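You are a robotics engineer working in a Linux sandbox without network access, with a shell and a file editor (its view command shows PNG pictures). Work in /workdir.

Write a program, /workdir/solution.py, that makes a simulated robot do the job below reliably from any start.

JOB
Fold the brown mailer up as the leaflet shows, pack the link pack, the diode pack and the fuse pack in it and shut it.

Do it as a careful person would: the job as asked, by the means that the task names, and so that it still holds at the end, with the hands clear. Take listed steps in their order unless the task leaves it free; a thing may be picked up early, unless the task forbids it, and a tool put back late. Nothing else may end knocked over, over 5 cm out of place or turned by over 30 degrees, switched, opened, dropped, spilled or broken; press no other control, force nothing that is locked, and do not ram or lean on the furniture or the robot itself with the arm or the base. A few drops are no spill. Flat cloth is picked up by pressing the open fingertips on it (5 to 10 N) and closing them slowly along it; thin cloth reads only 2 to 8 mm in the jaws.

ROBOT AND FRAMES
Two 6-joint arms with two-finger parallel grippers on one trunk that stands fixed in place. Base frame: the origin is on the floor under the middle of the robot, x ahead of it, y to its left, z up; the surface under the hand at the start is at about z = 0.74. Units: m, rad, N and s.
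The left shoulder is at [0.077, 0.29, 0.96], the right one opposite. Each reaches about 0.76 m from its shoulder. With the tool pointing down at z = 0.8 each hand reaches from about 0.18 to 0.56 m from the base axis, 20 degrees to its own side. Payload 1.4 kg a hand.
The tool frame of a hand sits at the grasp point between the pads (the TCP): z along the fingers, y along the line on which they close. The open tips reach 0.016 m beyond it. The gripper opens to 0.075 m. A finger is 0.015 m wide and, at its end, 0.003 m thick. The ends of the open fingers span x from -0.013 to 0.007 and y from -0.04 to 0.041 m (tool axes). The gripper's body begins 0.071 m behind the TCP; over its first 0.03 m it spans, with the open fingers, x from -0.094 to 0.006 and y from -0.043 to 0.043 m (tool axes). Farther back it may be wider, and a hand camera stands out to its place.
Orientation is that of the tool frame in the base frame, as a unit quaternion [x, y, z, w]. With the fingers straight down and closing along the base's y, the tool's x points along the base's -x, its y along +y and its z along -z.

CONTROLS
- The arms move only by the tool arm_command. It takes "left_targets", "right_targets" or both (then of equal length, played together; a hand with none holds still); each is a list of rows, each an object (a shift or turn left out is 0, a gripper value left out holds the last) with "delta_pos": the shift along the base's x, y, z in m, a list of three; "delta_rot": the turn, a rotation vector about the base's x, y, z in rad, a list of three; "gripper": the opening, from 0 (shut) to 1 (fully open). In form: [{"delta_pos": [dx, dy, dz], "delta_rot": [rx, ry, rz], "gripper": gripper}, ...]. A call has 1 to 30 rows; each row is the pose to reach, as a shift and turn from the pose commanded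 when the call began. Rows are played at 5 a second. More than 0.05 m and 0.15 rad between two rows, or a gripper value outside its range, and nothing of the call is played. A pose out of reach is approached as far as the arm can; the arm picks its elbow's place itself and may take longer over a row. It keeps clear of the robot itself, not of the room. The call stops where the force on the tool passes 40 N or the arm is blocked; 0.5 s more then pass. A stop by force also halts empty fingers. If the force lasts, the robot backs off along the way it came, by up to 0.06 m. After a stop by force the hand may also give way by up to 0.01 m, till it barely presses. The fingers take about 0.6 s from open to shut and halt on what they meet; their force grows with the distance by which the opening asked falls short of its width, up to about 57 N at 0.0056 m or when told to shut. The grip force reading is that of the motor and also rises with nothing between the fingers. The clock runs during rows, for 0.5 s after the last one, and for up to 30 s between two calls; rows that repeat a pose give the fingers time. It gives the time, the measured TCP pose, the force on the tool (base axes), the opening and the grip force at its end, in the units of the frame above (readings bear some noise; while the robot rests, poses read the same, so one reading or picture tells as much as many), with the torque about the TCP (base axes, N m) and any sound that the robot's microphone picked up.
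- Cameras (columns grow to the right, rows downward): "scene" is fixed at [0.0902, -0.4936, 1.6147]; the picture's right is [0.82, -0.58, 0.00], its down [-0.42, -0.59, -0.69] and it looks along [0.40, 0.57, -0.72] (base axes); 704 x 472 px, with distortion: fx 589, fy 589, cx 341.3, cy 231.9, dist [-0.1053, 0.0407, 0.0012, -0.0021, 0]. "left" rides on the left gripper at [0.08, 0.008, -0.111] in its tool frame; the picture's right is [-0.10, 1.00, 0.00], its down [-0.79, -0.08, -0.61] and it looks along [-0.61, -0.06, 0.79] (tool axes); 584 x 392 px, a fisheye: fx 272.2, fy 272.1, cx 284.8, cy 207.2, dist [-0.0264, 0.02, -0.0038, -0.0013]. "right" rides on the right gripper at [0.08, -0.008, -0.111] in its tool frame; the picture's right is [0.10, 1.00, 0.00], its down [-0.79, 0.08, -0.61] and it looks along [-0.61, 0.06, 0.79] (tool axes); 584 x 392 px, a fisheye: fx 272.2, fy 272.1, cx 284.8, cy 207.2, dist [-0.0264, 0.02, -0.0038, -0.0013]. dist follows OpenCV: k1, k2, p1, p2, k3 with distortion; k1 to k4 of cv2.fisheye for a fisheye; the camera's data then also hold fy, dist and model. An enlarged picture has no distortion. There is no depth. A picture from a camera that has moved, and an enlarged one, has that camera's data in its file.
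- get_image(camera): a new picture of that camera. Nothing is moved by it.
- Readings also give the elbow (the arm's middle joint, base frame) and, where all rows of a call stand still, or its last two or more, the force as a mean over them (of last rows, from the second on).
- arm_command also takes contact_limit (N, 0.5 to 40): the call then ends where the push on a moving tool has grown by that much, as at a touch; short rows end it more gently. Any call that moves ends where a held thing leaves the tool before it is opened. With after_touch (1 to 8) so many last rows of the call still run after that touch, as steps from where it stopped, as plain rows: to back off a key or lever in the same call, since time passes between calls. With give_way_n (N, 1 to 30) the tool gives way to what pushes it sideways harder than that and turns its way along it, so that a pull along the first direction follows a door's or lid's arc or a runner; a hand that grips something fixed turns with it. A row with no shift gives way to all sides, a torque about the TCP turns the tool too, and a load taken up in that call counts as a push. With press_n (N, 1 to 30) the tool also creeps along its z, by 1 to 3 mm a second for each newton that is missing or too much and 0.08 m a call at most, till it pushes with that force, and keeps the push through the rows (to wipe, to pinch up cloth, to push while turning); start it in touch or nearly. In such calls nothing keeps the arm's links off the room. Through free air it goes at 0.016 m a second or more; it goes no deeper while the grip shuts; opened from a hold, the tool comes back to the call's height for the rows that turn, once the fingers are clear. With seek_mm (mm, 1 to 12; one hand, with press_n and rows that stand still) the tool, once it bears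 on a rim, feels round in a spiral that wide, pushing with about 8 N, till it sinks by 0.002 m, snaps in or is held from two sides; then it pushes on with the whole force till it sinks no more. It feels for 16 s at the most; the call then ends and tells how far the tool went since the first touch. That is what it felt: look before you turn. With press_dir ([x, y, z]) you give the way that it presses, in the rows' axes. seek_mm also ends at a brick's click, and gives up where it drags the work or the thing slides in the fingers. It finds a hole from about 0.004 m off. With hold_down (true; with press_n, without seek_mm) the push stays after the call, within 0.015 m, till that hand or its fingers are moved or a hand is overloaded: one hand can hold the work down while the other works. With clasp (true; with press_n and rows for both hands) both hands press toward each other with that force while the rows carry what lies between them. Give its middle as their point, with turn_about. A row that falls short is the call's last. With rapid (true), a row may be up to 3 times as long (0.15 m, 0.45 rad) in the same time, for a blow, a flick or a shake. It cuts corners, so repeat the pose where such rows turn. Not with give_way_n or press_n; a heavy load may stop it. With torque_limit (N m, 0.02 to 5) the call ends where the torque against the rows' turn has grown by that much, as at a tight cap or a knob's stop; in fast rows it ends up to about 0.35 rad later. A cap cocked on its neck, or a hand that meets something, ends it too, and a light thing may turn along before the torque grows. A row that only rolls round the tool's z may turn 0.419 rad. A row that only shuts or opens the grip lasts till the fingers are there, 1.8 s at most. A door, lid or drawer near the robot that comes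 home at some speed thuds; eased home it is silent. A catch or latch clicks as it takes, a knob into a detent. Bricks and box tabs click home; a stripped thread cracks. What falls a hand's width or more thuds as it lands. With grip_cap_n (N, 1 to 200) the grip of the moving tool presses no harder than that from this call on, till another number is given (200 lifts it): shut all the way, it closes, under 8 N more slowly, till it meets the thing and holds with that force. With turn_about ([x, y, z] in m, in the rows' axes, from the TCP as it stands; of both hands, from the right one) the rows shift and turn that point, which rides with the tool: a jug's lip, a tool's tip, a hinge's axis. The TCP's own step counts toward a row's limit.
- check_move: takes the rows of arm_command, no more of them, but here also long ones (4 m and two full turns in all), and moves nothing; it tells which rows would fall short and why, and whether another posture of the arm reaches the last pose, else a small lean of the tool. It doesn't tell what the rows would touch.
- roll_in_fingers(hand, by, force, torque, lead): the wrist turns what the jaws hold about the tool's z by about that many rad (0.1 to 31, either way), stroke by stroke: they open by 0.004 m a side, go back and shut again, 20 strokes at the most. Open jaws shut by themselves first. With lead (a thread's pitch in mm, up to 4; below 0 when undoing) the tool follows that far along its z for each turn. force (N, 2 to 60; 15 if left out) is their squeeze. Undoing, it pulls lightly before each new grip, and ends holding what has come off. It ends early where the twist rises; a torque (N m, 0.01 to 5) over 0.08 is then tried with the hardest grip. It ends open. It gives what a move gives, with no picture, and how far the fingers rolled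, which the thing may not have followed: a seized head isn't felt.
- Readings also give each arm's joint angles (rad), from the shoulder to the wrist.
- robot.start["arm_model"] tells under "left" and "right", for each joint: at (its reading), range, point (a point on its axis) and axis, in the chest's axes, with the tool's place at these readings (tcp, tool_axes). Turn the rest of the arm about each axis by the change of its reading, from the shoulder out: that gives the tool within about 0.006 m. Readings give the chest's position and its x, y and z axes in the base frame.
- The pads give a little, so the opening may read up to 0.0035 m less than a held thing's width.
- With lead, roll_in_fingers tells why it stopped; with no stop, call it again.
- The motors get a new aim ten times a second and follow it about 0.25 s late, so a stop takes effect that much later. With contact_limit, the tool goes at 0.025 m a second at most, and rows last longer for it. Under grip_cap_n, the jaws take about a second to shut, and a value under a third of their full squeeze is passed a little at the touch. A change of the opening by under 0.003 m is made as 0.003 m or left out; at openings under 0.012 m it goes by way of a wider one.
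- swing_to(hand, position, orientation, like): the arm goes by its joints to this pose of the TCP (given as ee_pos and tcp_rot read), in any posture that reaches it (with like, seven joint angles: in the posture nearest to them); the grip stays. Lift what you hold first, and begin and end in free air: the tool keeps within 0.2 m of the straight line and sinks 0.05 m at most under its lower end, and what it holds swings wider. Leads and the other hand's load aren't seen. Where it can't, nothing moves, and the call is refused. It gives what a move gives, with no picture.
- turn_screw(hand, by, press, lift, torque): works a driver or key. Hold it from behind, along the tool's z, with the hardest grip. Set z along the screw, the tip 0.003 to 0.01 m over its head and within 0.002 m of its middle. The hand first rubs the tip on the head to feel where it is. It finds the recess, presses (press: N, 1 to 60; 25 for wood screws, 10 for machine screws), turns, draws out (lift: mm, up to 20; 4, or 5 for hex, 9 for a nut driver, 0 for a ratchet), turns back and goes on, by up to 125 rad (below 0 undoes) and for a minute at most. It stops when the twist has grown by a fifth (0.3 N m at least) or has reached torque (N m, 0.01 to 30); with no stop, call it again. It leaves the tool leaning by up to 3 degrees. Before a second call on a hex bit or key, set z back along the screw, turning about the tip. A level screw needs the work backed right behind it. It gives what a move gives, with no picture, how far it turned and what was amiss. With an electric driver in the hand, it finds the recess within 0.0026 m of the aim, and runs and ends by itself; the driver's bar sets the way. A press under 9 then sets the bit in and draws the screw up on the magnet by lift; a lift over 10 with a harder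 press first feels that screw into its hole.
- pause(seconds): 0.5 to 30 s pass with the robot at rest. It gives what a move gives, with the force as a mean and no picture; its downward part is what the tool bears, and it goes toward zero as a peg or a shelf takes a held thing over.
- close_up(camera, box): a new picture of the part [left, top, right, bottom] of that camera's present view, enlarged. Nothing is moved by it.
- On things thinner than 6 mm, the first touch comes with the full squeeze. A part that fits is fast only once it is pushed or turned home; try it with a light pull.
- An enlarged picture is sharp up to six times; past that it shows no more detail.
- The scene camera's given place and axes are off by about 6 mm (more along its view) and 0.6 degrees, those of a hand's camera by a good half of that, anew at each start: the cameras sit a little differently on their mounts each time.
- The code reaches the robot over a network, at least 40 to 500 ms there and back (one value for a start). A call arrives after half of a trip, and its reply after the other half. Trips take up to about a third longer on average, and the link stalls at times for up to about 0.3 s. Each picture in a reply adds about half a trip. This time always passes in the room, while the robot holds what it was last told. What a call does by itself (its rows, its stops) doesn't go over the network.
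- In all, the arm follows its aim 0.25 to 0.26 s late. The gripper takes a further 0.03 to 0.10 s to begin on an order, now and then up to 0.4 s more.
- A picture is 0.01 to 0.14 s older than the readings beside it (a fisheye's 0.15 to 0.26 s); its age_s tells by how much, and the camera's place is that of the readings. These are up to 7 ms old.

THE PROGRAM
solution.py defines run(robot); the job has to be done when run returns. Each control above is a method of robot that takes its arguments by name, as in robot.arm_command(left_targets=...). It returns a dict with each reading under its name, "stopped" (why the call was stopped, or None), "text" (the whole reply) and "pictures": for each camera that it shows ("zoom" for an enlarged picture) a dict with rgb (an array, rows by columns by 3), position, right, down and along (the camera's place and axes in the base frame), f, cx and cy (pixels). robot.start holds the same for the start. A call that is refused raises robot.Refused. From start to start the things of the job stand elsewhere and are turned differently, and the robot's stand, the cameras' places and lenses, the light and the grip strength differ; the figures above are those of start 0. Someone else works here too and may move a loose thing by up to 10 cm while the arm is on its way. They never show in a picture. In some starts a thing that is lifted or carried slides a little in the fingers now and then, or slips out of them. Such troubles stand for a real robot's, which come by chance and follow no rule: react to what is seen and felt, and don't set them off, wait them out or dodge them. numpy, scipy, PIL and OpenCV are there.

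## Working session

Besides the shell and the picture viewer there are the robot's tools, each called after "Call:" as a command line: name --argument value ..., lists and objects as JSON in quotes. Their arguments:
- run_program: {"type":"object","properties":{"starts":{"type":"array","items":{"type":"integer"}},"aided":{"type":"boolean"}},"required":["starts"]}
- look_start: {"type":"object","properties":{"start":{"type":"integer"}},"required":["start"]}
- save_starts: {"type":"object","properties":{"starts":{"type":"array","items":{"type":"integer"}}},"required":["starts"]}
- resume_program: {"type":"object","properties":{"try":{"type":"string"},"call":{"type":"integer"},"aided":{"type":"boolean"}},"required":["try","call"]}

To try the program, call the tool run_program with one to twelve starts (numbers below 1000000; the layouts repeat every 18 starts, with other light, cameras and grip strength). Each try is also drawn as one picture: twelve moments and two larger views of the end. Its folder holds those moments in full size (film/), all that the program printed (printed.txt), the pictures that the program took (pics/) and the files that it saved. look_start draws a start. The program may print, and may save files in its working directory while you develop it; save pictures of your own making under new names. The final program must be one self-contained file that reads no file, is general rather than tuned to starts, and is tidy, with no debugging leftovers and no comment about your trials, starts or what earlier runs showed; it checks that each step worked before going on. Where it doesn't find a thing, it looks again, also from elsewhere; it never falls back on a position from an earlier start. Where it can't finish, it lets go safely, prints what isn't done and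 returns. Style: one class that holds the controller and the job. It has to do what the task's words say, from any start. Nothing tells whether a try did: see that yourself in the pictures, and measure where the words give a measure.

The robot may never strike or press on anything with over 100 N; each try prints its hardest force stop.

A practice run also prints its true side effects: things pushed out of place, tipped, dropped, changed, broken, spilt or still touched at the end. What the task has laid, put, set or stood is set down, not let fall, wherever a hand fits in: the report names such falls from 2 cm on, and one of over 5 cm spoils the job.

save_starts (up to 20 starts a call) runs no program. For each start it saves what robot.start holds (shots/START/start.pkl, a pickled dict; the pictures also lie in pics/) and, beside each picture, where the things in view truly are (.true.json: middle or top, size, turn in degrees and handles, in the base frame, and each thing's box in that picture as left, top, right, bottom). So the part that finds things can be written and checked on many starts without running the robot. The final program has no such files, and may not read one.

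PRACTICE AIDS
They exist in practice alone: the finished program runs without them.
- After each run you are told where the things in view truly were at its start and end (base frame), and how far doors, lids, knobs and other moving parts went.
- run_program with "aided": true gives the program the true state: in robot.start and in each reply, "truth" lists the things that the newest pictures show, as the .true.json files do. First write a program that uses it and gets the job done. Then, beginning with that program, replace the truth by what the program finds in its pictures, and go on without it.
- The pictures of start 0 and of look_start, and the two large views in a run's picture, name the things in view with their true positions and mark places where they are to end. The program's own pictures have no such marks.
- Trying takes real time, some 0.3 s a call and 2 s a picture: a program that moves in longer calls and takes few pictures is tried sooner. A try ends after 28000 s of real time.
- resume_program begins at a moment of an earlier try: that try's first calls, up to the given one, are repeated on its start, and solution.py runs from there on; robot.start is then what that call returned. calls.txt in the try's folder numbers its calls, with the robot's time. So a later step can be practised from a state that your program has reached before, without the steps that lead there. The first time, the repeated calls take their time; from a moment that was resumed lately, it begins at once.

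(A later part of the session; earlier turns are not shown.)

```bash
cd /workdir; cat src/c_poses.py; cat dev/lg.py
```

```text
# Fingertip place, yaw and leans of the hands for the first pictures, about the work site.
SURVEY = [(-.085, .16, .16, 5, 30, -5), (-.005, .175, .09, 60, 40, 10), (.035, .175, .07, 90, -15, 10),
          (-.035, .075, .1, 20, -25, -30), (.045, .165, .09, -100, -10, -40), (.035, .135, .08, -100, 35, -25),
          (-.045, .15, .13, -20, 15, -10)]
LOOKOUTS = [upright([-.05, .21, .14], -20, 25, -10), upright([-.07, .19, .17], -40, 20, -20),
            upright([-.01, .25, .15], 0, 15, -20)]
OVER_TRAY = upright([-.035, .03, .13], -80, 3, -10)
SEARCH = [upright([0, .24, .15], 10, 5, 0), LOOKOUTS[0], OVER_TRAY, upright([.13, .22, .13], 0, 30, 0),
          upright([-.08, .2, .13], -30, -15, -10)]
FRONT_HOLD = upright([-.0565, .062, .044], -90, 0, -36)
SLACK = np.zeros(6)
GRIPPED = .0007
RECOGNISED = .6

# Where the fingers come down to the table: at the side flaps' ends, and to fork up the right wing.
FLAP_ROOM = rectangle(-.04, .04, -.268, .268)
FORK_ROOM = rectangle(.14, .26, -.245, 0)
ELBOW_ROOM = rectangle(-.08, .16, 0, .37)
BEHIND_LID = rectangle(.2, .45, -.17, .17)
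TRAY_X = .4
SLOTS = {'link pack': -.051, 'diode pack': .001, 'fuse pack': .054}


def creeping(T):
    """The last few millimetres down to a pose, in rows short enough for a gentle touch."""
    return [shifted(T, z=z) for z in (.012, .007, .003, 0)]


def front_push(angle, first_lean=20.):
    """Key that pushes the front wall, which stands at this angle: first by its edge, then on its face."""
    F, lean = panel('front', front=angle), np.interp(angle, [17, 50, 65, 110], [first_lean, 20, 20, 0])
    gap = np.interp(angle, [17, 45], [JAWS, .045])
    at, bite = finger_tip(-1, gap), np.interp(angle, [17, 30], [.012, .016])
    if angle < 90 - lean:
        T = backed(upright(apply(F, [-.1215, .062, 0]), -90, lean, -32, at), -bite)
    else:
        T = upright(apply(F, [-.1065, .055, 0]), -90, lean, -32, at)
    return T, gap, F[:3, 2] * (1.4 + .021 * angle) + X * np.interp(angle, [45, 60], [3.5 - .1 * lean, 0])


def front_grip(tilt=0.):
    """Grip on the upright front wall, lifted so that the blank slopes by this angle."""
    return pose([-.0565, 0, .345 * np.sin(tilt * DEG)], turn(Y, .7 * tilt)) @ upright([0, .06, .046], -90, 0, -30)


def wing_grip(back, wing, x, y, heading):
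    return face_grip(panel('wing', back=back, wing=wing), x, y, -heading)


def wing_fork():
    """The open fingers round the edge of a wing that the lifted blank holds off the table."""
    T = face_grip(panel('wing', back=8, lid=-13, wing=32), .178, .112, -80)
    x, y, _ = apply(T, TIP)
    return shifted(T, .176 - x, .114 - y, .006 - apply(T, finger_points(.06))[:, 2].min())


def back_ear_push(angle):
    """Pose that touches the back ear at this angle, and the ear's axes."""
    F = panel('back ear', back=87, back_ear=angle)
    turned = (np.interp(angle, [0, 45, 100, 140], values)
              for values in ((20, 32, 42, 45), (2, 21, 32, 39), (-43, -42, -40, -38)))
    return against(upright(apply(F, [.0705, .138, 0]), *turned), F, 'left back ear'), F[:3, :3]


def front_ear_grip(angle, effort=1.):
    F = panel('front ear', front=86, front_ear=angle)
    return face_grip(F, -.096, .131, 14), 0, effort * F[:3, 2] * (.4 + .007 * angle)


def side_flap(outer, heading):
    """Frame of the inner wall, for the outer wall's angle and the inner wall's own heading; x and lean of the hand."""
    F = panel('inner', outer=outer, top=.2 * (heading - outer - 20), inner=.8 * (heading - outer) + 4)
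    return F, np.interp(heading, [30, 150], [.004, .021]), np.interp(heading, [30, 80, 180], [12, 30, 44])


def flap_edge_push(outer, heading, lean_in, depth):
    F, x, lean = side_flap(outer, heading)
    return astride(apply(F, [x, .2375, 0]), lean, -lean_in, [-.004, -.003 - .154 * depth, .016 - depth])


def flap_face_push(outer, heading, out, lean_in, gap, force):
    F, x, lean = side_flap(outer, heading)
    T = astride(apply(F, [x, .175 + out, 0]), lean, -lean_in, finger_tip(-1, gap))
    return against(T, F, 'left inner', gap, (-1,)), gap, force * F[:3, 2] - .5 * Y


def corner_push(outer):
    """Pose with the fingertips under the outer wall's upper edge, and the wall's axes."""
    F = panel('outer', outer=outer)
    lean_x, lean_in = np.interp(outer, [15, 80], [12, 36]), np.interp(outer, [15, 60, 95], [39, 38, 25])
    T = against(astride(apply(F, [.008, .158, 0]), lean_x, -lean_in), F, 'left outer')
    return shifted(T, z=max(0, .005 - apply(T, TIP)[2])), F[:3, :3]


def flap_pinch(heading, out, lean_in):
    """Key with one finger on the upright outer wall and the other on the inner wall, which it rolls in."""
    top = np.interp(heading, [180, 232, 255, 270], [12, 14, 44, 60])
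    F = panel('inner', outer=90, top=top, inner=heading - 90 - top)
    point = apply(F, [.021, .175 + out, 0])
    gap = (.1047 - point[1]) / np.cos(lean_in * DEG)
    force = F[:3, 2] * np.clip((heading - 110) / 40, 0, 2.5) - 3.5 * min(1, (heading - 170) / 50) * Y
    return astride(point, 44, -lean_in, finger_tip(-1, gap)), gap, force


def sprung_side(hand):
    """Angles to which a rolled side wall springs back if it has not locked."""
    return {f'{hand} outer': 50, f'{hand} top': 40, f'{hand} inner': 72}


def after_mishap(goal):
    """The most that a step with this goal, which broke off, can be taken to have done to its creases."""
    for hand in HANDS:
        if f'{hand} top' in goal:
            return sprung_side(hand)
    return {crease: 25 if crease.endswith(('ear', 'wing', 'tuck')) else angle + 15 for crease, angle in goal.items()}


def palm_press(height, gap, force):
    """Key astride the side wall, whose top the gripper's body presses down."""
    T = astride([.021, .1, height], 44, 0)
    return T, gap, np.r_[-force * Z, np.cross(T[:3, :3] @ [.005, 0, -.087], -force * Z)]


def tuck_push(angle):
    F = panel('tuck', back=88, tuck=angle)
    out, *turned = (np.interp(angle, [0, 45, 90, 130], values) for values in
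                    ((.044, .048, .046, .044), (60, 50, 40, 30), (-8, 5, 20, 32), (-52, -45, -35, -28)))
    return against(upright(apply(F, [.2305 + out, .03, 0]), *turned), F, 'tuck'), F[:3, :3]


def wing_push(angle, lid_is_free):
    """Pose that touches the wing at this angle, and the wing's axes; a lid that isn't held gives way to the push."""
    give, out, *turned = (np.interp(angle, [0, 45, 90, 125, 160], values) for values in
                          ((0, 8, 5.5, 0, -1), (.038, .038, .04, .043, .045),
                           (70, 45, 40, 35, 32), (-7, 10, 22, 40, 54), (-38, -48, -50, -48, -46)))
    F = panel('wing', back=88, lid=lid_is_free * give, wing=angle)
    return against(upright(apply(F, [.174, .092 + out, 0]), *turned), F, 'left wing'), F[:3, :3]


def tuck_pinch(lid, tuck, out, force, gap=None):
    """Key with the front fingertip on the tuck flap and, unless the gap is given, the back one on the lid."""
    point, F = apply(panel('tuck', back=88, lid=lid, tuck=tuck), [.2305 + out, .02, 0]), panel('lid', back=88, lid=lid)
    lean_x, lean_in = (np.interp(lid, [0, 13, 24, 36, 46, 56, 68], values)
                       for values in ((-5, -5, -3, 5, 15, 24, 32), (40, 36, 30, 24, 20, 18, 18)))
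    closing = upright(point, -90, lean_x, -lean_in)[:3, 1]
    side = np.sign(closing[0])
    gap = gap or np.clip((F[:3, 3] - point) @ F[:3, 2] / (side * closing @ F[:3, 2]), .014, JAWS)
    return upright(point, -90, lean_x, -lean_in, finger_tip(-side, gap)), gap, -force * Z


def lid_press(lid, lean_x, force, back, gap):
    """Key with the back fingertip on the lid, this far behind its front edge."""
    point = apply(panel('lid', back=88, lid=lid), [.2305 - back, .02, 0])
    side = np.sign(upright(point, -90, lean_x, -18)[0, 1])
    return upright(point, -90, lean_x, -18, finger_tip(side, gap + CARD)), gap, -force * Z


"""lg.py RUN from to [first_line last_line] [all]: compact log; angles only when changed"""
import sys,re,glob
run,a,b=sys.argv[1],int(sys.argv[2]),int(sys.argv[3]); rest=[x for x in sys.argv[4:] if x!='all']; every='all' in sys.argv
on=False; seen={}; box=None; out=[]
for l in open((glob.glob(f'/workdir/runs/{run}/log.txt') or glob.glob(f'/workdir/runs/{run}*/log.txt'))[0]):
    l=l.rstrip()
    if l.startswith('== '): on=a<=int(l.split()[1])<=b
    if 'MISFIT' in l and not every or re.search(r"TEXT \d+ None \['stops so far",l): continue
    m=re.match(r'\s+(\d+) t\d+ (\w+) (.*?)( box\(\S+)( tilt\d+)?(.*)',l)
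    if m:
        if m[2] in('rest','survey') and not every: continue
        tail=re.sub(r' \w+=-?\d+','',m[6]); A={k:int(v) for k,v in re.findall(r' (\w+)=(-?\d+)',m[6])}
        ch=''.join(f' {k}={v}' for k,v in A.items() if abs(v-seen.get(k,0))>=2); seen.update({k:v for k,v in A.items() if abs(v-seen.get(k,0))>=2})
        bx=m[4]+(m[5] or ''); l=f"{m[1]} {m[2]} {re.sub(r'g([0-9]{2})[.][0-9]',lambda x:'g'+x[1],m[3])}{bx if bx!=box else ''}{ch}{tail[:70]}"; box=bx
    elif 'TEXT' in l: l=re.sub(r'stopped in |the force on the tool passed its limit|; the commanded pose.*','',l.split('[')[0] if 'None' not in l else l)[:130]
    if on: out.append(l.strip()[:210])
print('\n'.join(out[int(rest[0]):int(rest[1])] if rest else out))
```

```bash
cd /workdir; f() { python3 dev/lg.py $1 $2 $3 | sed -e 's/\[[a-z]*([-0-9,]*)[-0-9,]*\] *//g' | cut -c1-200; }; echo 138; f 083_start138 12 13 | head -70; echo; echo 143; f 083_start143 20 20 | head -70
```

```text
138
== 12 roll in the left side call 191 t 412
192 steady R(66,85,102)e(3,2,-5)g2.0f[-1,-1,19] back=81 lid=7
193 push_flap L(1,240,51)e(-1,1,-3)g0.0f[-4,-1,1]
194 push_flap L(1,244,3)e(-2,-0,-2)g0.0f[0,-1,3]
195 push_flap L(10,141,101)e(-5,-2,2)g20f[5,2,-1] box(2,1)0 lo=56 lt=10 li=44
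196 push_flap L(14,95,80)e(-7,-8,-1)g75f[0,1,5] lbe=88 lo=84 lt=13 li=60
197 steady R(59,86,102)e(-2,3,-5)g2.0f[7,-2,14] box(2,2)-1 back=86 lid=3
198 push_flap L(15,84,62)e(-6,-2,-7)g47f[0,2,4] lfe=90 lbe=90 lo=90 li=87
199 push_flap L(17,86,54)e(-4,1,-4)g42f[-4,3,5] lt=11 li=102
200 lock_side L(20,91,39)e(-1,0,-1)g27f[-5,5,4] box(2,1)-1 lt=9 li=137
201 lock_side L(21,94,36)e(-0,-2,4)g19f[-7,5,10] lt=27 li=133
202 lock_side L(22,98,32)e(1,-2,6)g12f[-8,4,8] box(2,2)-1 lt=48 li=125
203 lock_side L(23,98,16)e(2,-2,5)g9.2f[-2,-1,22] box(3,2)-1 lt=63 li=116
204 press_wall L(21,98,20)e(0,-2,4)g10f[1,0,0] box(2,2)-1 lt=59 li=120
205 press_wall L(21,98,15)e(-0,-2,4)g10f[-5,1,21] box(2,1)-1 front=88 lt=81 li=99 heard: click, click
206 lock_side L(17,96,9)e(-4,-4,1)g18f[-6,-2,28] box(2,2)-1 lid=1 lt=91 li=89
207 lock_side L(23,98,102)e(2,-2,5)g26f[0,-1,-4]
LOC v39 [ 0.387  0.059 -1.236] 0.2s 0.98 off(-0,0)0.1 lid=1/7! lt=91/90 lw=-1/-4 rbe=90/86
210 steady R(57,87,102)e(-4,4,-5)g2.0f[6,0,14] box(-0,0)0 back=88
== 13 roll in the right side call 210 t 454
211 grip_from_side L(61,140,182)e(2,2,-5)g54f[-6,-1,-1]
212 grip_from_side L(58,83,105)e(-1,0,-2)g54f[0,1,3]
213 grip L(56,83,105)e(-3,-0,-2)g2.4f[0,2,6] box(-2,-1)1
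214 take_hold L(54,83,101)e(-6,0,-5)g2.0f[-1,-2,18] R(57,84,105)e(1,-2,2)g2.0f[7,-1,-2] box(-3,-1)0 lid=-1
215 release R(60,140,185)e(3,1,-0)g35f[-1,-2,-3] box(-4,0)0 rw=6
LOC v40 [ 0.383  0.058 -1.377] 0.1s 0.96 off(-0,1)-0.8 lid=-1/4 lw=-0/-5 rw=6/-1!
218 steady L(55,85,102)e(-4,2,-5)g2.0f[6,1,13] box(-0,1)-1 back=90
219 grip_front R(-60,64,101)e(-2,2,-3)g34f[-5,5,1]
220 grip_front R(-60,63,42)e(-3,1,-2)g34f[1,0,3]
221 grip R(-58,63,42)e(-1,1,-2)g2.4f[1,1,6]
222 shift_tray R(-40,63,42)e(-4,2,-2)g2.4f[-9,3,2] L(69,85,104)e(-8,-1,-3)g2.0f[-4,-1,5] box(13,1)1 front=90 lid=-4
223 steady L(52,84,101)e(-7,1,-6)g2.0f[6,-1,13] box(-3,-2)1 lid=-2
224 release R(-56,65,121)e(1,-0,-1)g34f[0,0,-4] box(-4,-1)-0
LOC v41 [0.395 0.059 0.345] 0.1s 0.97 off(0,0)-0.5 lid=-2/2 lw=-0/-5 rw=6/-1!
229 steady L(55,84,102)e(-4,1,-5)g2.0f[5,1,12] box(0,0)-1
230 grip_from_side R(53,182,196)e(-4,1,-5)g54f[-7,-1,-2]
231 grip_from_side R(55,125,119)e(-1,-1,-2)g54f[0,2,2]
232 grip R(55,125,117)e(-2,-1,-4)g2.0f[1,2,5] rw=3
233 bend_wing_back R(68,125,117)e(3,-0,-4)g2.0f[-7,-4,0] box(1,0)0 rw=-11
234 release R(75,177,191)e(7,-3,-6)g35f[-9,-2,-2] rw=-1
LOC v42 [0.396 0.058 0.804] 0.3s 0.96 off(0,2)0.0 lid=-2/2 lw=-0/-5 rw=-1/-10!
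237 steady L(55,85,102)e(-4,2,-5)g2.0f[6,3,14] box(0,2)0
238 steady L(55,85,102)e(-4,2,-5)g2.0f[6,2,14] box(0,1)0
239 push_flap R(-2,239,48)e(-4,0,-5)g0.0f[-6,1,0]
240 push_flap R(-1,243,1)e(-3,-2,-2)g0.0f[0,-1,4]
241 push_flap R(12,138,101)e(-3,-5,2)g20f[5,1,0] ro=58 rt=9 ri=40
242 push_flap R(16,92,84)e(-5,-11,2)g75f[-5,3,4] rfe=90 ro=90 rt=12 ri=49
243 steady L(55,84,103)e(-4,1,-4)g2.0f[5,2,14]
244 push_flap R(17,82,66)e(-4,-3,-3)g48f[1,1,4] rt=14 ri=78
245 push_flap R(20,84,55)e(-1,-1,-4)g42f[-4,5,4] rt=10 ri=102
246 lock_side R(23,90,42)e(2,-1,2)g27f[-3,6,4] ri=135
247 lock_side R(22,92,38)e(1,-3,6)g19f[-7,6,7] rt=23
248 lock_side R(24,95,37)e(3,-5,11)g16f[-8,5,9] rt=33 ri=132
249 lock_side R(25,98,19)e(4,-2,8)g11f[-2,0,24] rt=56 ri=121
TEXT 250 row 9 (right hand): the held thing left the tool
252 press_wall R(22,98,19)e(1,-2,3)g10f[1,-3,-3] box(-1,1)0
TEXT 253 row 5 (right hand): the held thing left the tool
255 press_wall R(21,99,18)e(0,-1,7)g9.9f[-3,1,15] rt=62 ri=117
256 press_wall R(22,99,16)e(1,-1,5)g9.9f[-2,0,20] rt=80 ri=100 heard: click, click
257 lock_side R(18,98,10)e(-3,-2,2)g17f[-4,0,27] rt=91 ri=90
258 lock_side R(20,101,97)e(-1,1,0)g25f[-1,0,-5]
LOC v43 [0.395 0.058 1.291] 0.3s 0.96 off(0,1)-0.5 lid=-3/2 lw=-0/-6 rt=91/90 rw=-1/-11!
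261 steady L(55,85,102)e(-4,2,-5)g2.0f[4,1,16] box(0,1)-0

143
== 20 shut the lid call 402 t 831
403 shut L(56,25,202)e(0,5,-5)g59f[-9,4,-3] box(2,1)0
404 stage L(31,25,158)e(-7,5,-1)g47f[8,-2,3] lid=4 tuck=109
405 stage L(33,22,154)e(-1,7,4)g33f[6,0,4] lid=6 tuck=121
406 stage L(12,19,137)e(9,5,14)g37f[6,0,6] box(1,1)0 lid=18 tuck=126
407 stage L(2,12,126)e(25,-4,35)g38f[6,0,7] box(-10,-5)2 tilt1 lid=22 tuck=143 lt=95 li=85
408 rise_from_lid L(-28,102,234)e(0,0,4)g75f[3,-4,1] box(-20,-4)6 lid=5 tuck=66
RECOVER the lid caught on the tray
409 withdraw L(-48,120,319)e(-0,5,-6)g75f[-2,2,-4]
410 withdraw R(-140,221,239)e(-0,4,2)g25f[0,0,-3]
LOC v75 [ 0.425  0.063 12.819] 0.6s 0.96 off(0,-1)0.5 lfe=90/60! lbe=90/80! lt=95/82! li=86/109! lw=61/53! rfe=90/94 rt=88/96! ri=91/85
418 grip_front R(-63,64,100)e(-5,2,-4)g34f[-6,3,-1] box(0,-1)1
419 grip_front R(-62,59,42)e(-4,-3,-2)g34f[1,0,2]
420 grip R(-60,58,42)e(-1,-4,-2)g2.5f[2,2,5] box(-2,0)1 tilt2 front=89
421 shift_tray R(-99,53,42)e(-6,2,-2)g2.5f[6,-1,-2] box(-31,-6)-12 tilt1
422 release R(-62,65,123)e(-2,-1,1)g34f[-1,0,-3] box(-3,-5)0
LOC v77 [0.397 0.049 0.039] 0.1s 0.98 off(-0,0)0.3 lfe=90/59! lt=94/81! li=86/109! lw=61/54! rfe=90/94 rbe=90/76! rt=88/96! ri=91/85
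425 grip_front R(-62,64,99)e(-5,2,-5)g34f[-4,5,0] box(-0,0)0
426 grip_front R(-64,60,41)e(-7,-2,-3)g34f[1,1,3]
427 grip R(-63,59,42)e(-5,-3,-2)g2.6f[1,0,5] box(-3,1)0 tilt1
428 take_hold R(-62,61,40)e(-4,-1,-4)g2.6f[0,1,18]
429 fold_wing L(88,169,145)e(0,-1,-3)g0.0f[-10,-2,0] box(-3,1)1 tilt1
430 fold_wing L(85,128,116)e(-3,-2,-3)g0.0f[7,2,0]
431 sweep L(11,108,115)e(-9,-3,-1)g0.0f[5,3,-2] lw=80
432 sweep L(20,79,119)e(-4,-2,-1)g0.0f[3,3,-4] box(-3,1)1 lw=124
433 sweep L(29,66,113)e(-4,0,-8)g0.0f[-1,2,4] box(-3,1)0 lid=2 lw=147
434 sweep L(46,54,123)e(2,1,-3)g0.0f[-1,2,4] lw=172
435 ease_off L(-12,160,134)e(-2,-1,-2)g0.0f[1,-1,-2] lw=98
LOC v78 [0.394 0.053 0.388] 0.4s 0.90 off(0,-2)-0.0 lid=4/-1 lt=94/79! lw=98/78! rfe=90/93 rbe=90/70! rt=88/94 ri=91/84!
438 steady R(-57,66,40)e(0,4,-4)g2.5f[1,3,16] box(0,-1)-0 lid=4
439 fold_wing L(88,171,146)e(-0,1,-3)g0.0f[-9,-3,0]
440 fold_wing L(85,130,116)e(-2,0,-3)g0.0f[7,3,-1]
441 sweep L(12,107,114)e(-8,-4,-2)g0.0f[5,2,-3]
442 sweep L(20,77,121)e(-3,-4,0)g0.0f[4,1,-3] lw=119
443 sweep L(27,66,111)e(-4,0,-9)g0.0f[0,3,3] lw=139
444 sweep L(47,57,123)e(3,3,-4)g0.0f[-1,1,2] lid=1 lw=168
445 ease_off L(-12,161,133)e(-2,-1,-3)g0.0f[1,-1,-4] lw=99
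LOC v79 [0.394 0.055 0.272] 3.9s 0.90 off(-0,-3)0.1 front=89/81! lt=94/76! lw=99/94 rfe=90/94 rbe=90/71! ri=91/82!
448 steady R(-57,66,40)e(0,4,-4)g2.6f[-3,7,18] box(-0,-3)0 lid=4
449 release R(-59,65,119)e(-2,-1,-2)g34f[0,0,-3]
LOC v80 [0.394 0.052 0.149] 0.1s 0.94 off(-1,0)0.2 lfe=90/73! lt=94/75! li=86/110! rfe=90/94 rbe=90/71! ri=91/82!
LOC v81 [0.394 0.052 0.316] 0.2s 0.95 off(-0,-0)0.1 lfe=90/73! lt=94/74! li=86/110! lw=99/98 rfe=90/94 rbe=90/71! ri=91/82!
454 grip_front L(-61,63,98)e(-3,1,-6)g34f[-5,3,1] box(-0,-0)0
455 grip_front L(-64,60,39)e(-6,-2,-5)g34f[1,1,3]
456 grip L(-61,59,39)e(-3,-3,-5)g2.5f[0,0,5] box(-4,-1)0
457 take_hold L(-61,60,38)e(-3,-2,-6)g2.5f[-2,3,18]
458 fold_wing R(82,170,146)e(-5,-0,-3)g0.0f[-9,-1,0] lt=93
459 fold_wing R(86,130,117)e(-2,-0,-2)g0.0f[0,0,2]
460 sweep R(9,108,116)e(-12,-4,-0)g0.0f[5,1,-2]
461 sweep R(21,78,122)e(-4,-5,3)g0.0f[2,2,0] rw=124
462 sweep R(28,67,113)e(-3,-0,-5)g0.0f[0,1,2] rw=147
463 sweep R(44,56,122)e(1,2,-1)g0.0f[-2,1,3] box(-3,-1)0 lid=1 rw=172
464 ease_off R(-11,159,138)e(-1,-2,2)g0.0f[5,-1,-2] rw=101
LOC v82 [ 0.391  0.051 -0.191] 0.1s 0.93 off(-0,-0)0.6 lfe=90/73! lbe=90/78! lt=93/73! li=86/111! rw=101/88!
467 steady L(-59,61,38)e(-1,-1,-6)g2.5f[6,-1,6] box(-1,-1)1 tilt1 lid=4
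468 fold_wing R(84,171,145)e(-4,1,-3)g0.0f[-10,-1,0]
469 fold_wing R(85,133,117)e(-3,3,-1)g0.0f[0,1,2]
470 sweep R(8,108,115)e(-12,-4,-1)g0.0f[5,0,-2] box(-1,-1)-0 tilt1
471 sweep R(23,80,123)e(-3,-4,4)g0.0f[2,2,3] rw=121
472 sweep R(30,65,114)e(-1,-1,-3)g0.0f[1,0,2] box(-1,-1)1 rw=148
473 sweep R(43,55,121)e(2,1,-0)g0.0f[0,0,3] lid=2 rw=171
474 ease_off R(-14,159,136)e(-4,-3,-0)g0.0f[4,-1,-2] rw=102
LOC v83 [ 0.389  0.052 -0.045] 0.1s 0.94 off(1,-2)0.4 lfe=90/73! lbe=90/78! lt=93/73! li=86/111! rw=102/88!
477 steady L(-58,60,38)e(-0,-2,-6)g2.5f[6,-1,5] box(1,-2)0 tilt1 lid=4
478 release L(-56,59,119)e(2,-2,1)g35f[0,-1,-4] box(1,-2)0
LOC v84 [ 0.391  0.052 -0.277] 1.7s 0.92 off(-2,-3)0.6 lfe=90/79! lo=90/93 lt=93/69! li=86/110! rbe=90/61! ro=90/86 rt=88/85 rw=102/91!
LOC v85 [ 0.39   0.053 -0.39 ] 0.2s 0.93 off(-0,-3)0.8 lfe=90/79! lo=90/93 lt=93/69! li=86/110! rbe=90/61! rt=88/83 rw=102/105
483 shut L(59,23,200)e(3,3,-7)g59f[-8,2,-3] box(-0,-3)1
484 stage L(29,20,155)e(-9,1,-5)g47f[7,-1,2] lid=8 tuck=112
485 stage L(28,20,153)e(-8,1,1)g34f[6,0,4] box(4,-2)-1 lid=12 tuck=115
```

```bash
cd /workdir; for r in runs/082_* runs/083_*; do python3 dev/lg.py $(basename $r) 6 6 | grep -E "raise_front|pin" | sed -e 's/\[[a-z]*([-0-9,]*)[-0-9,]*\] *//g' | cut -c1-170 | sed -n '2,8p' > /tmp/x; echo $r; cat /tmp/x; done 2>&1 | head -40
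```

```text
runs/082_start108
84 pin L(29,49,-5)e(-11,4,-8)g22f[-1,2,28]
85 raise_front R(-94,61,16)e(-1,3,-1)g75f[1,1,3]
86 raise_front R(-10,52,46)e(1,-3,1)g45f[-9,3,3] box(2,2)1 front=117
87 raise_front R(2,52,38)e(0,-3,1)g45f[-8,1,4] front=134
88 raise_front R(6,52,33)e(-3,-3,6)g45f[-9,4,10] front=141 lfe=-11 rfe=-11
89 raise_front R(8,52,31)e(-1,-3,4)g45f[-9,3,13] front=143 lfe=-18 rfe=-18
91 raise_front R(-59,69,106)e(1,-8,8)g45f[3,-4,0] box(2,1)1 front=87 lfe=-13 rfe=-13
runs/082_start114
102 pin L(31,51,-2)e(-9,6,-5)g21f[0,3,30]
103 raise_front R(-96,57,10)e(-2,1,-2)g75f[1,-1,4]
104 raise_front R(-13,53,46)e(-2,-2,1)g46f[-9,4,4] box(2,0)0 front=113
105 raise_front R(2,53,37)e(1,-2,-0)g46f[-9,3,5] front=135
106 raise_front R(4,53,32)e(-5,-2,5)g46f[-8,3,11] front=140 lfe=-10 rfe=-10
107 raise_front R(6,54,29)e(-3,-1,2)g46f[-10,3,12] front=143 lfe=-16 rfe=-16
109 raise_front R(-59,71,106)e(0,-7,8)g45f[2,-5,0] front=86 lfe=-11 rfe=-11
runs/082_start115
138 pin L(30,50,-3)e(-10,5,-6)g21f[-2,2,29]
139 raise_front R(-95,60,19)e(-2,0,-3)g74f[1,0,4]
140 raise_front R(-82,56,25)e(0,0,0)g66f[0,-1,0] box(2,1)0 STOP stopped in row 4 (left hand): the force on the tool passed its l
147 raise_front R(-91,61,79)e(1,2,-3)g75f[0,0,3] L(42,40,60)e(2,-5,-3)g22f[-5,2,1] box(1,0)-0
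148 pin L(29,45,-3)e(-11,-0,-6)g21f[-2,2,31]
149 raise_front R(-92,62,20)e(1,3,-1)g75f[2,0,3]
150 raise_front R(-8,51,46)e(3,-4,1)g45f[-10,3,3] box(2,0)1 front=120
runs/082_start116
93 pin L(27,50,-3)e(-13,5,-6)g21f[0,1,28]
94 raise_front R(-94,59,10)e(-0,2,-3)g74f[0,0,4]
95 raise_front R(-11,54,46)e(-1,-1,0)g44f[-8,2,4] box(1,1)-0 front=117
96 raise_front R(2,54,37)e(0,-1,0)g44f[-9,2,5] front=136 lfe=-2 rfe=-2
97 raise_front R(4,54,32)e(-5,-1,5)g44f[-9,2,11] front=141 lfe=-12 rfe=-12
98 raise_front R(5,54,29)e(-4,-1,2)g44f[-8,4,14] front=144 lfe=-18 rfe=-18
100 raise_front R(-58,70,105)e(2,-7,7)g44f[2,-3,-1] front=87 lfe=-12 rfe=-12
runs/082_start118
106 pin L(30,51,-4)e(-10,6,-7)g21f[0,1,28]
107 raise_front R(-96,61,18)e(-3,1,-4)g74f[1,0,3]
108 raise_front R(-8,51,46)e(3,-4,0)g45f[-8,1,2] front=120
109 raise_front R(3,51,39)e(1,-4,2)g45f[-10,1,5] front=135
110 raise_front R(7,52,34)e(-2,-3,6)g45f[-10,2,10] front=141 lfe=-11 rfe=-11
111 raise_front R(8,52,32)e(-1,-3,5)g45f[-8,1,12] front=143 lfe=-16 rfe=-16
113 raise_front R(-57,72,105)e(3,-6,7)g45f[4,-3,-1] box(2,2)0 front=86 lfe=-10 rfe=-10
```

```bash
cd /workdir; f() { python3 dev/lg.py $1 $2 $3 | sed -e 's/\[[a-z]*([-0-9,]*)[-0-9,]*\] *//g' | cut -c1-200; }; echo 138; f 083_start138 17 19 | head -90; echo; echo 143; f 083_start143 17 19 | head -90
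```

```text
138
== 17 fold the tuck flap call 345 t 727
346 hold_lid_high L(56,168,149)e(-2,2,-8)g44f[-7,-2,-1] box(-1,-2)-0
347 hold_lid_high L(55,76,111)e(-3,4,-6)g44f[6,2,-2]
348 grip L(55,76,110)e(-3,4,-7)g2.0f[5,2,-1] box(0,-2)-0 lid=1
349 take_hold L(58,76,106)e(-2,4,-10)g2.0f[-5,-2,13] lid=-2
350 fold_tuck R(92,119,229)e(-2,-1,-0)g0.0f[-13,0,-3] box(1,-2)-0
351 fold_tuck R(89,31,219)e(-4,1,0)g0.0f[-12,3,-2]
352 sweep R(51,37,210)e(5,7,-9)g0.0f[12,0,0] L(57,75,107)e(-4,3,-10)g2.7f[-6,3,15] box(-5,1)-4 tuck=16 lw=6
353 sweep R(41,39,202)e(10,14,-20)g0.0f[14,0,0] L(57,75,107)e(-4,3,-10)g2.7f[-4,4,14] box(-6,1)-5 tuck=21
354 sweep R(34,38,201)e(21,21,-16)g0.0f[12,1,2] L(57,76,107)e(-4,4,-10)g2.7f[-6,2,15] box(-7,2)-5 tuck=28
355 sweep R(32,35,201)e(29,21,6)g0.0f[10,3,6] L(56,75,107)e(-4,3,-10)g2.7f[-7,2,13] tuck=36
356 sweep R(35,30,193)e(34,16,10)g0.0f[3,5,10] L(56,75,107)e(-4,3,-10)g2.7f[-6,1,14] box(-7,1)-5 tuck=42
357 sweep R(45,19,184)e(40,5,33)g0.0f[2,4,13] L(57,75,107)e(-4,3,-10)g2.4f[-4,2,12] box(-5,-0)-4 tuck=54
RECOVER the flap would not give way
358 steady L(57,75,107)e(-4,3,-10)g2.4f[-3,2,14]
359 withdraw R(24,42,273)e(-1,2,4)g25f[-1,-1,-4] box(-3,-2)-2 tuck=28 lw=4
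LOC v66 [ 0.394  0.056 -0.045] 0.3s 0.99 off(-0,3)-0.1 back=90/85 lid=-2/8! tuck=28/22! lbe=90/78! rt=90/84! rw=-1/3
362 steady L(60,81,107)e(-1,9,-10)g2.0f[-4,1,14] box(-0,3)-0 tilt1
363 fold_tuck R(95,121,231)e(2,1,2)g0.0f[-9,1,-1] box(-0,2)-0 tilt1 lw=2
364 fold_tuck R(92,32,220)e(-2,2,1)g0.0f[-9,1,-1]
365 sweep R(33,32,213)e(-13,2,-6)g0.0f[9,-1,2] L(60,81,107)e(-1,9,-10)g2.0f[-4,4,13] tuck=44
366 sweep R(30,32,211)e(-14,3,-11)g0.0f[8,-2,2] L(59,80,107)e(-1,8,-10)g2.0f[-4,4,13] tuck=48
367 sweep R(26,32,206)e(-8,5,-11)g0.0f[10,-2,3] L(59,80,106)e(-1,8,-11)g2.0f[-4,4,13] tuck=56
368 sweep R(19,33,194)e(-3,8,-8)g0.0f[6,-1,4] L(60,80,107)e(-0,8,-10)g2.0f[-3,2,13] box(-0,2)-0 tilt2 tuck=71
369 sweep R(16,33,174)e(-0,10,-5)g0.0f[3,-2,6] L(60,80,107)e(-0,8,-10)g2.0f[-1,2,13] tuck=97
371 sweep R(27,34,147)e(5,13,-12)g0.0f[-1,0,5] L(60,80,107)e(-0,8,-10)g2.0f[-1,2,13] tuck=135
372 ease_off R(17,146,208)e(-0,1,1)g0.0f[6,-1,1] box(1,1)-0 tilt2 tuck=80
LOC v67 [ 0.395  0.055 -0.014] 0.3s 0.98 off(-0,1)-0.1 back=90/84 lid=-0/6! tuck=80/78 lbe=90/78! lw=1/7 rt=90/84! rw=-1/3
375 steady L(60,80,107)e(-1,8,-10)g2.0f[-2,3,13] box(-0,1)-0 tilt1
== 18 fold the right wing call 375 t 790
376 fold_wing R(86,174,147)e(-2,4,-1)g0.0f[-10,-1,0]
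377 fold_wing R(82,130,119)e(-6,0,0)g0.0f[-2,0,2]
378 sweep R(22,115,121)e(-4,4,1)g0.0f[6,2,-2] box(-2,1)-1 rw=62
379 sweep R(26,74,122)e(-1,-0,2)g0.0f[1,1,3] box(-1,1)-1 rw=121
380 sweep R(31,63,114)e(-0,2,-4)g0.0f[0,3,4] box(-1,1)-0 tilt2 rw=138
381 sweep R(45,54,126)e(5,3,3)g0.0f[-1,0,4] box(-0,0)-0 tilt2 rw=161
382 ease_off R(-2,163,143)e(2,1,3)g0.0f[4,-2,-3] rw=92
LOC v68 [0.397 0.055 0.216] 0.1s 0.94 off(-2,-1)-0.4 lbe=90/78! lw=1/5 rfe=90/81! rt=90/84! rw=92/88
385 steady L(60,79,107)e(-1,7,-10)g2.0f[-3,2,12] box(-2,-1)-0 tilt2
386 grip_front R(-58,65,100)e(-1,3,-4)g34f[-4,3,1]
387 grip_front R(-61,64,42)e(-3,2,-2)g34f[1,0,3] box(-1,-1)-0 tilt2
388 grip R(-59,63,40)e(-2,1,-4)g2.4f[1,1,2] box(-2,-1)-0 tilt1 front=88
389 take_hold R(-60,65,37)e(-2,3,-7)g2.4f[0,1,16] L(59,78,109)e(-0,-1,3)g2.0f[-6,-3,3] box(-2,-1)-0
390 release L(59,135,189)e(0,1,-1)g35f[-5,-4,-1] lw=-1
LOC v69 [0.395 0.056 0.037] 0.1s 0.98 off(-0,-1)-0.2 lid=-1/3 lw=-1/5 rfe=90/81! rbe=90/78! rt=90/83! ri=89/92 rw=92/87
393 steady R(-58,66,37)e(-0,4,-7)g2.4f[6,-4,3] box(-0,-1)-0 tilt1
LOC v70 [ 0.394  0.055 -0.129] 0.3s 0.97 off(1,-1)-0.0 back=89/86 lid=-1/3 lw=-1/5 rfe=90/81! rbe=90/78! rt=90/82! ri=89/93 rw=92/81!
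396 steady R(-57,66,38)e(1,4,-6)g2.4f[5,-3,4] box(1,-1)-0 tilt1
== 19 fold the left wing call 396 t 832
397 fold_wing L(85,175,142)e(-3,5,-7)g0.0f[-8,-2,0] box(0,-1)-0 tilt1
398 fold_wing L(84,130,113)e(-3,0,-6)g0.0f[6,2,0] box(0,-2)-0 tilt1
399 sweep L(16,113,113)e(-4,2,-3)g0.0f[4,4,-2] box(-1,-2)-0 tilt3 front=91 lw=60
400 sweep L(18,75,120)e(-6,-1,-2)g0.0f[3,3,-2] box(-1,-2)-0 tilt1 front=88 lw=116
401 sweep L(28,66,111)e(-7,2,-11)g0.0f[0,3,3] box(-1,-2)-1 lw=130
402 sweep L(49,56,124)e(2,4,-5)g0.0f[-1,1,3] box(-1,-3)-1 lid=-5 lw=157
403 ease_off L(-10,166,134)e(-0,5,-2)g0.0f[1,-2,-3] lw=89
LOC v71 [ 0.393  0.053 -0.839] 2.0s 0.95 off(0,-0)-0.3 front=88/96! lt=90/85 lw=89/76! rfe=90/78! rbe=90/59! rt=90/74! ri=89/99! rw=92/85!
406 steady R(-57,66,37)e(0,4,-7)g2.4f[5,-4,4] box(0,-0)-0 lid=-1
407 fold_wing L(84,171,143)e(-4,1,-6)g0.0f[-8,-3,0] box(0,-0)-0 tilt1
408 fold_wing L(84,129,113)e(-4,-1,-5)g0.0f[3,2,0]
409 sweep L(7,107,113)e(-13,-5,-3)g0.0f[5,3,-2] box(0,-1)-0 tilt1
410 sweep L(21,82,123)e(-4,-3,2)g0.0f[5,3,-4] lw=108
411 sweep L(32,65,113)e(-0,-2,-5)g0.0f[0,2,3] box(0,-1)-0 lw=138
412 sweep L(44,56,119)e(3,2,-5)g0.0f[0,2,3] lid=-3 lw=156
413 ease_off L(-10,165,135)e(-0,3,-2)g0.0f[1,-1,-4] lw=92
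LOC v72 [ 0.391  0.052 -1.306] 0.4s 0.94 off(2,-2)0.1 front=88/98! lid=-1/2 lt=90/82! lw=92/78! rfe=90/77! rbe=90/54! rt=90/71! ri=89/98! rw=92/87
416 steady R(-56,67,37)e(1,5,-7)g2.4f[6,-4,4] box(2,-2)0 tilt1 lid=-1
417 release R(-54,67,118)e(2,0,1)g35f[-1,0,-4] box(1,-2)0
LOC v73 [ 0.393  0.049 -1.296] 0.1s 0.96 off(-1,1)0.1 lt=90/80! lw=92/80! rfe=90/78! rbe=90/54! rt=90/71! ri=89/98! rw=92/87
LOC v74 [ 0.392  0.049 -1.122] 0.3s 0.97 off(-0,1)-0.0 lt=90/79! lw=92/91 rfe=90/78! rbe=90/54! rt=90/71! ri=89/98! rw=92/88

143
== 17 fold the tuck flap call 325 t 655
326 hold_lid_high L(57,169,152)e(-0,3,-5)g44f[-6,0,-1] box(1,-5)1
327 hold_lid_high L(56,78,111)e(-2,6,-6)g44f[7,3,-1]
328 grip L(56,78,109)e(-1,6,-8)g2.3f[4,2,0]
329 take_hold L(61,81,108)e(1,9,-9)g2.3f[-4,-1,14] box(1,-5)1 tilt1
330 fold_tuck R(92,121,228)e(-2,1,-1)g0.0f[-11,0,-1]
331 fold_tuck R(90,34,217)e(-3,4,-2)g0.0f[-10,3,-1] 
332 sweep R(47,36,214)e(1,6,-5)g0.0f[11,-1,0] L(59,79,108)e(-2,7,-9)g2.4f[-6,2,14] box(-4,-3)-2 tuck=16 lw=3
333 sweep R(39,35,212)e(5,10,-8)g0.0f[12,0,2] L(58,77,108)e(-3,5,-9)g2.4f[-7,3,14] tuck=27
334 sweep R(22,34,199)e(4,12,-10)g0.0f[10,0,4] L(59,78,108)e(-2,6,-9)g2.4f[-6,2,14] tuck=57
335 sweep R(8,27,190)e(-2,8,-6)g0.0f[7,-1,5] L(59,79,108)e(-1,7,-9)g2.4f[-6,1,14] tuck=78
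336 sweep R(11,27,171)e(-4,6,-4)g0.0f[4,-2,4] L(61,78,108)e(0,6,-9)g2.3f[-4,0,14] box(-3,-3)-1 tilt3 lid=2 tuck=101
338 sweep R(26,30,150)e(1,6,-9)g0.0f[-1,-1,5] L(63,78,107)e(2,6,-9)g2.3f[-1,0,13] box(1,-6)1 tilt3 tuck=131 lw=1
339 ease_off R(18,146,207)e(1,1,-1)g0.0f[7,-1,-1] box(1,-6)1 tilt2 tuck=77
LOC v66 [0.396 0.051 0.804] 0.2s 0.91 off(-0,0)0.6 back=90/84 lid=1/9! tuck=77/54! lfe=90/82! lbe=90/80! lt=89/81! lw=1/6 rw=-1/2
342 steady L(60,84,108)e(-1,12,-9)g2.3f[5,5,9] box(-0,0)1 lid=-2
343 fold_tuck R(92,122,227)e(-1,2,-2)g0.0f[-12,0,-2] box(-0,-1)1
344 fold_tuck R(92,33,219)e(-2,3,-0)g0.0f[-9,2,0]
345 sweep R(19,32,206)e(-27,2,-14)g0.0f[6,-1,1] L(60,83,108)e(-1,11,-9)g2.3f[0,5,8]
346 sweep R(22,33,203)e(-26,5,-23)g0.0f[8,-1,0] L(61,83,108)e(-0,11,-9)g2.3f[3,6,8] box(-0,-1)1 tilt1
347 sweep R(6,36,192)e(-27,10,-26)g0.0f[7,-1,1] L(61,83,108)e(0,11,-9)g2.3f[2,4,8] tuck=81
348 sweep R(7,35,173)e(-21,14,-30)g0.0f[6,-2,2] L(61,83,107)e(1,11,-9)g2.3f[2,4,8] box(-0,-1)1 tilt2 tuck=100
349 sweep R(11,36,157)e(-16,18,-31)g0.0f[4,-2,1] L(62,83,108)e(2,11,-9)g2.3f[3,4,8] tuck=116
351 sweep R(21,33,149)e(-7,19,-27)g0.0f[4,-2,0] L(61,82,107)e(1,10,-9)g2.3f[1,3,7] box(1,-2)2 tilt2 tuck=127
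352 ease_off R(17,146,206)e(-0,1,-2)g0.0f[7,-2,-1] box(1,-2)2 tilt1 tuck=77
LOC v67 [0.397 0.049 1.93 ] 0.3s 0.98 off(-0,0)0.4 back=90/84 lid=-1/5 tuck=77/78 lfe=90/82! lbe=90/80! lt=89/79! li=90/93 lw=1/8! rw=-1/2
355 steady L(60,83,108)e(-0,11,-9)g2.3f[4,5,9] box(-0,0)0
== 18 fold the right wing call 355 t 722
356 fold_wing R(85,172,146)e(-3,2,-3)g0.0f[-10,-1,0]
357 fold_wing R(85,131,119)e(-3,1,0)g0.0f[0,1,3]
358 sweep R(22,114,119)e(-4,2,-1)g0.0f[6,2,-2] rw=67
359 sweep R(24,75,123)e(-2,0,2)g0.0f[1,2,1] rw=119
360 sweep R(29,65,112)e(-3,4,-7)g0.0f[0,1,4] rw=136
361 sweep R(47,54,125)e(4,4,-0)g0.0f[0,1,3] box(1,-1)0 rw=167
362 ease_off R(-3,163,140)e(1,1,-0)g0.0f[6,-1,-3] rw=95
LOC v68 [0.397 0.047 2.503] 0.6s 0.92 off(0,1)-0.1 lfe=90/77! lbe=90/74! lt=89/79! li=90/100! rw=95/89
365 steady L(60,83,108)e(-1,11,-9)g2.3f[5,5,10] box(0,1)-0
366 grip_front R(-53,66,99)e(-3,4,-4)g34f[-6,2,0] box(1,-0)1
367 grip_front R(-51,63,41)e(-1,1,-2)g34f[0,0,2]
368 grip R(-53,61,45)e(-3,-1,1)g3.2f[-2,4,8] box(2,-0)1 tilt2
369 take_hold R(-53,64,39)e(-3,2,-5)g3.7f[-7,3,18] L(62,82,109)e(-2,-2,2)g2.3f[5,-1,0] box(2,-0)1
370 release L(61,138,190)e(-1,1,1)g35f[0,-1,-2] 
LOC v69 [0.4   0.049 3.34 ] 0.1s 0.90 off(-0,-3)0.0 front=91/98! back=90/87 lid=-1/2 lt=89/79! rbe=90/78! ro=90/93 ri=91/87 rw=95/90
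373 steady R(-48,62,38)e(3,-0,-5)g3.4f[-7,4,14] box(8,2)1
LOC v70 [0.407 0.055 3.983] 0.3s 0.93 off(0,-3)0.4 front=91/98! back=90/87 lid=-1/2 lt=89/79! rbe=90/78! ro=90/93 ri=91/87 rw=95/91
376 steady R(-47,62,39)e(3,-0,-5)g3.3f[-10,3,14] box(8,1)1
== 19 fold the left wing call 376 t 765
377 fold_wing L(88,173,145)e(-0,3,-3)g0.0f[-8,-2,0]
378 fold_wing L(86,132,117)e(-2,2,-2)g0.0f[-1,1,2]
379 sweep L(8,114,110)e(-12,2,-6)g0.0f[4,4,-2] box(8,2)1 lw=64
380 sweep L(17,82,115)e(-12,2,-9)g0.0f[3,3,-4] lw=96
381 sweep L(22,76,117)e(-10,3,-10)g0.0f[-2,2,-7] box(9,2)1 lw=102
382 sweep L(30,61,115)e(-11,-1,-15)g0.0f[0,2,2] lid=-10 lw=118
383 sweep L(42,60,116)e(-9,4,-18)g0.0f[-2,0,2] box(13,2)0 lid=-12 lw=122
384 ease_off L(-11,163,133)e(-2,2,-3)g0.0f[5,0,-3] box(13,2)1 lw=62
LOC v71 [0.421 0.061 4.386] 3.4s 0.88 off(-1,-3)1.0 front=91/97 lid=-1/7! lt=89/84 lw=62/89! rfe=90/94 rbe=90/72! ro=90/93 rt=89/96! ri=91/85
387 steady R(-47,63,38)e(4,1,-5)g3.2f[-9,2,14] box(8,0)1 lid=-1
388 fold_wing L(86,174,144)e(-1,4,-5)g0.0f[-10,-3,0]
389 fold_wing L(85,133,117)e(-3,3,-2)g0.0f[3,1,1] box(8,0)2
390 sweep L(7,110,115)e(-13,-1,-1)g0.0f[3,3,-2] lw=65
391 sweep L(16,80,117)e(-11,-3,-3)g0.0f[3,2,-3] box(9,1)1 lw=97
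392 sweep L(26,64,117)e(-12,-4,-5)g0.0f[-3,1,4] box(10,1)1 lid=-8 lw=114
393 sweep L(42,57,118)e(-8,-4,-6)g0.0f[-1,0,4] box(13,1)1 lid=-11 lw=124
394 ease_off L(-16,165,132)e(-6,4,-4)g0.0f[3,0,-3] lw=61
LOC v72 [0.434 0.066 5.16 ] 3.8s 0.87 off(-0,-4)0.2 front=91/97 lid=-1/7! lt=89/84 lw=61/88! rfe=90/94 rbe=90/72! rt=89/96! ri=91/85
397 steady R(-48,63,38)e(3,1,-5)g3.2f[-10,3,14] box(8,-0)1 lid=-1
398 release R(-49,65,114)e(-1,2,-4)g34f[0,1,-3] box(12,1)2
LOC v73 [0.445 0.067 6.876] 0.1s 0.93 off(2,1)0.5 lfe=90/60! lbe=90/79! lo=90/93 lt=89/82! li=90/106! lw=61/87! rfe=90/94 rt=89/96! ri=91/85
LOC v74 [0.445 0.068 7.02 ] 0.3s 0.99 off(2,1)0.3 lfe=90/60! lbe=90/79! lt=89/81! li=90/106! lw=61/52! rfe=90/94 rt=89/96! ri=91/85
```

```bash
cd /workdir; f() { python3 dev/lg.py $1 $2 $3 | sed -e 's/\[[a-z]*([-0-9,]*)[-0-9,]*\] *//g' | cut -c1-200; }; f 083_start135 12 12 | grep -E "push_flap" | head -12; echo; for r in runs/082_* runs/083_*; do f $(basename $r) 12 13 | grep -E "push_flap" | awk '{print $3}' | sed -e 's/g[0-9.]*f.*//' | grep -E "^[LR]\([-0-9]*,2[0-9][0-9]," | tr '\n' ' '; echo; done
```

```text
204 push_flap L(-1,236,50)e(-3,-3,-5)g0.0f[-4,-2,0]
205 push_flap L(-4,240,3)e(-6,-4,-3)g0.0f[0,0,4] lt=-5 li=5
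206 push_flap L(9,135,100)e(-6,-8,1)g20f[5,2,-1] box(2,2)-0 lt=-2 li=15
207 push_flap L(9,96,71)e(-12,-7,-10)g75f[0,2,4]
209 push_flap L(9,85,54)e(-12,0,-15)g48f[0,2,3]
210 push_flap L(7,84,45)e(-14,-1,-14)g42f[-4,1,2] box(1,2)-0 lfe=85
236 push_flap L(-1,239,42)e(-4,-3,-4)g0.0f[-5,-3,1]
237 push_flap L(-4,240,1)e(-7,-6,5)g0.0f[0,1,9] lt=-5 li=5
238 push_flap L(7,134,101)e(-7,-9,2)g20f[5,1,0] box(2,2)-1 lt=-2 li=14
239 push_flap L(9,97,72)e(-12,-6,-10)g75f[1,1,3]
241 push_flap L(8,86,54)e(-13,1,-15)g51f[1,2,3]
242 push_flap L(7,84,45)e(-14,-2,-13)g42f[-2,3,5] lfe=85

L(-0,241,51)e(-2,1,-3) L(1,244,2)e(-2,-0,-1) R(1,238,52)e(-1,-1,-2) R(2,241,3)e(-1,-3,-1) 
L(1,238,52)e(-1,-1,-2) L(1,243,3)e(-2,-1,-1) R(-3,240,45)e(-5,1,-9) R(-2,243,-0)e(-5,-0,-5) 
L(-1,238,51)e(-4,-1,-5) L(-1,242,2)e(-3,-2,-4) R(4,243,49)e(1,3,-1) R(3,246,0)e(0,1,0) 
L(0,240,50)e(-2,1,-3) L(1,243,2)e(-1,-1,-1) R(3,237,52)e(1,-2,-2) R(6,241,4)e(4,-4,0) 

L(-1,242,49)e(-3,2,-3) L(-0,245,1)e(-3,-0,-1) R(-1,240,50)e(-4,1,-4) R(0,242,3)e(-2,-2,-1) 
L(3,241,52)e(0,1,-2) L(-0,243,2)e(-3,-1,-2) R(-2,244,47)e(-5,5,-7) R(-3,247,1)e(-6,3,-2) 
L(2,240,53)e(-1,1,-1) L(2,244,4)e(-1,-0,-0) R(-1,245,45)e(-4,5,-8) R(-2,246,1)e(-4,2,-2) 
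L(1,240,50)e(-1,1,-2) L(1,244,-0)e(-1,-1,-2) R(-3,242,45)e(-6,3,-7) R(-3,250,1)e(-5,6,-2) 
L(1,238,52)e(-1,-1,-4) L(2,244,5)e(-0,1,-0) R(1,240,50)e(-2,1,-3) R(-2,244,1)e(-4,0,-2) 
L(0,240,52)e(-2,1,-1) L(1,245,4)e(-1,1,0) R(-1,244,47)e(-4,5,-7) R(-1,246,1)e(-4,2,-2) 
L(-1,239,51)e(-4,-0,-2) L(0,244,2)e(-2,-0,-1) R(-0,240,49)e(-3,1,-3) R(2,243,2)e(-1,-1,-1) 
L(4,242,50)e(2,3,-2) L(0,245,-0)e(-2,1,-2) R(-2,242,49)e(-4,3,-5) R(-1,245,1)e(-4,2,-3) 
L(0,240,51)e(-2,1,-2) L(0,247,3)e(-2,2,-0) R(-1,245,45)e(-4,6,-7) R(-6,249,1)e(-9,5,-2) 
L(2,239,52)e(-0,0,-2) L(1,243,3)e(-1,-1,-1) R(0,240,52)e(-2,1,-3) R(-1,244,3)e(-4,0,-2) 
L(-0,240,50)e(-2,1,-3) L(1,244,2)e(-2,0,-1) R(2,240,52)e(-0,1,-2) R(0,245,2)e(-2,1,-2) 
L(-4,242,48)e(-6,2,-4) L(-3,246,1)e(-6,1,-1) R(-2,240,43)e(-4,1,-9) R(-5,244,-1)e(-7,-0,-2) 
L(3,240,54)e(0,1,-1) L(2,243,5)e(-1,-1,-0) R(-1,240,52)e(-3,1,-3) R(2,243,3)e(-1,-1,-1) 
L(0,239,54)e(-2,0,-1) L(1,244,3)e(-2,-0,-2) R(-0,243,54)e(-2,4,0) R(1,245,3)e(-2,1,-1) 
L(-1,236,50)e(-3,-3,-5) L(-4,240,3)e(-6,-4,-3) L(-1,239,42)e(-4,-3,-4) L(-4,240,1)e(-7,-6,5) L(-2,237,40)e(-5,-4,-4) L(-5,241,1)e(-7,-6,6) L(-1,237,41)e(-3,-4,-4) L(-3,239,2)e(-6,-7,7) 
L(1,239,51)e(-2,-1,-3) L(0,244,2)e(-2,-1,-1) R(-0,241,48)e(-3,2,-6) R(-2,246,1)e(-5,2,-3) 
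L(1,240,51)e(-1,1,-3) L(1,244,3)e(-2,-0,-2) R(-2,239,48)e(-4,0,-5) R(-1,243,1)e(-3,-2,-2) 
L(1,241,50)e(-1,1,-2) L(1,244,1)e(-1,-1,-1) R(-1,244,46)e(-4,4,-7) R(-2,248,0)e(-5,4,-2) 
L(1,240,52)e(-2,1,-1) L(-1,244,1)e(-3,-1,-2) R(-2,244,48)e(-4,5,-6) R(-3,246,1)e(-6,2,-2) 
```

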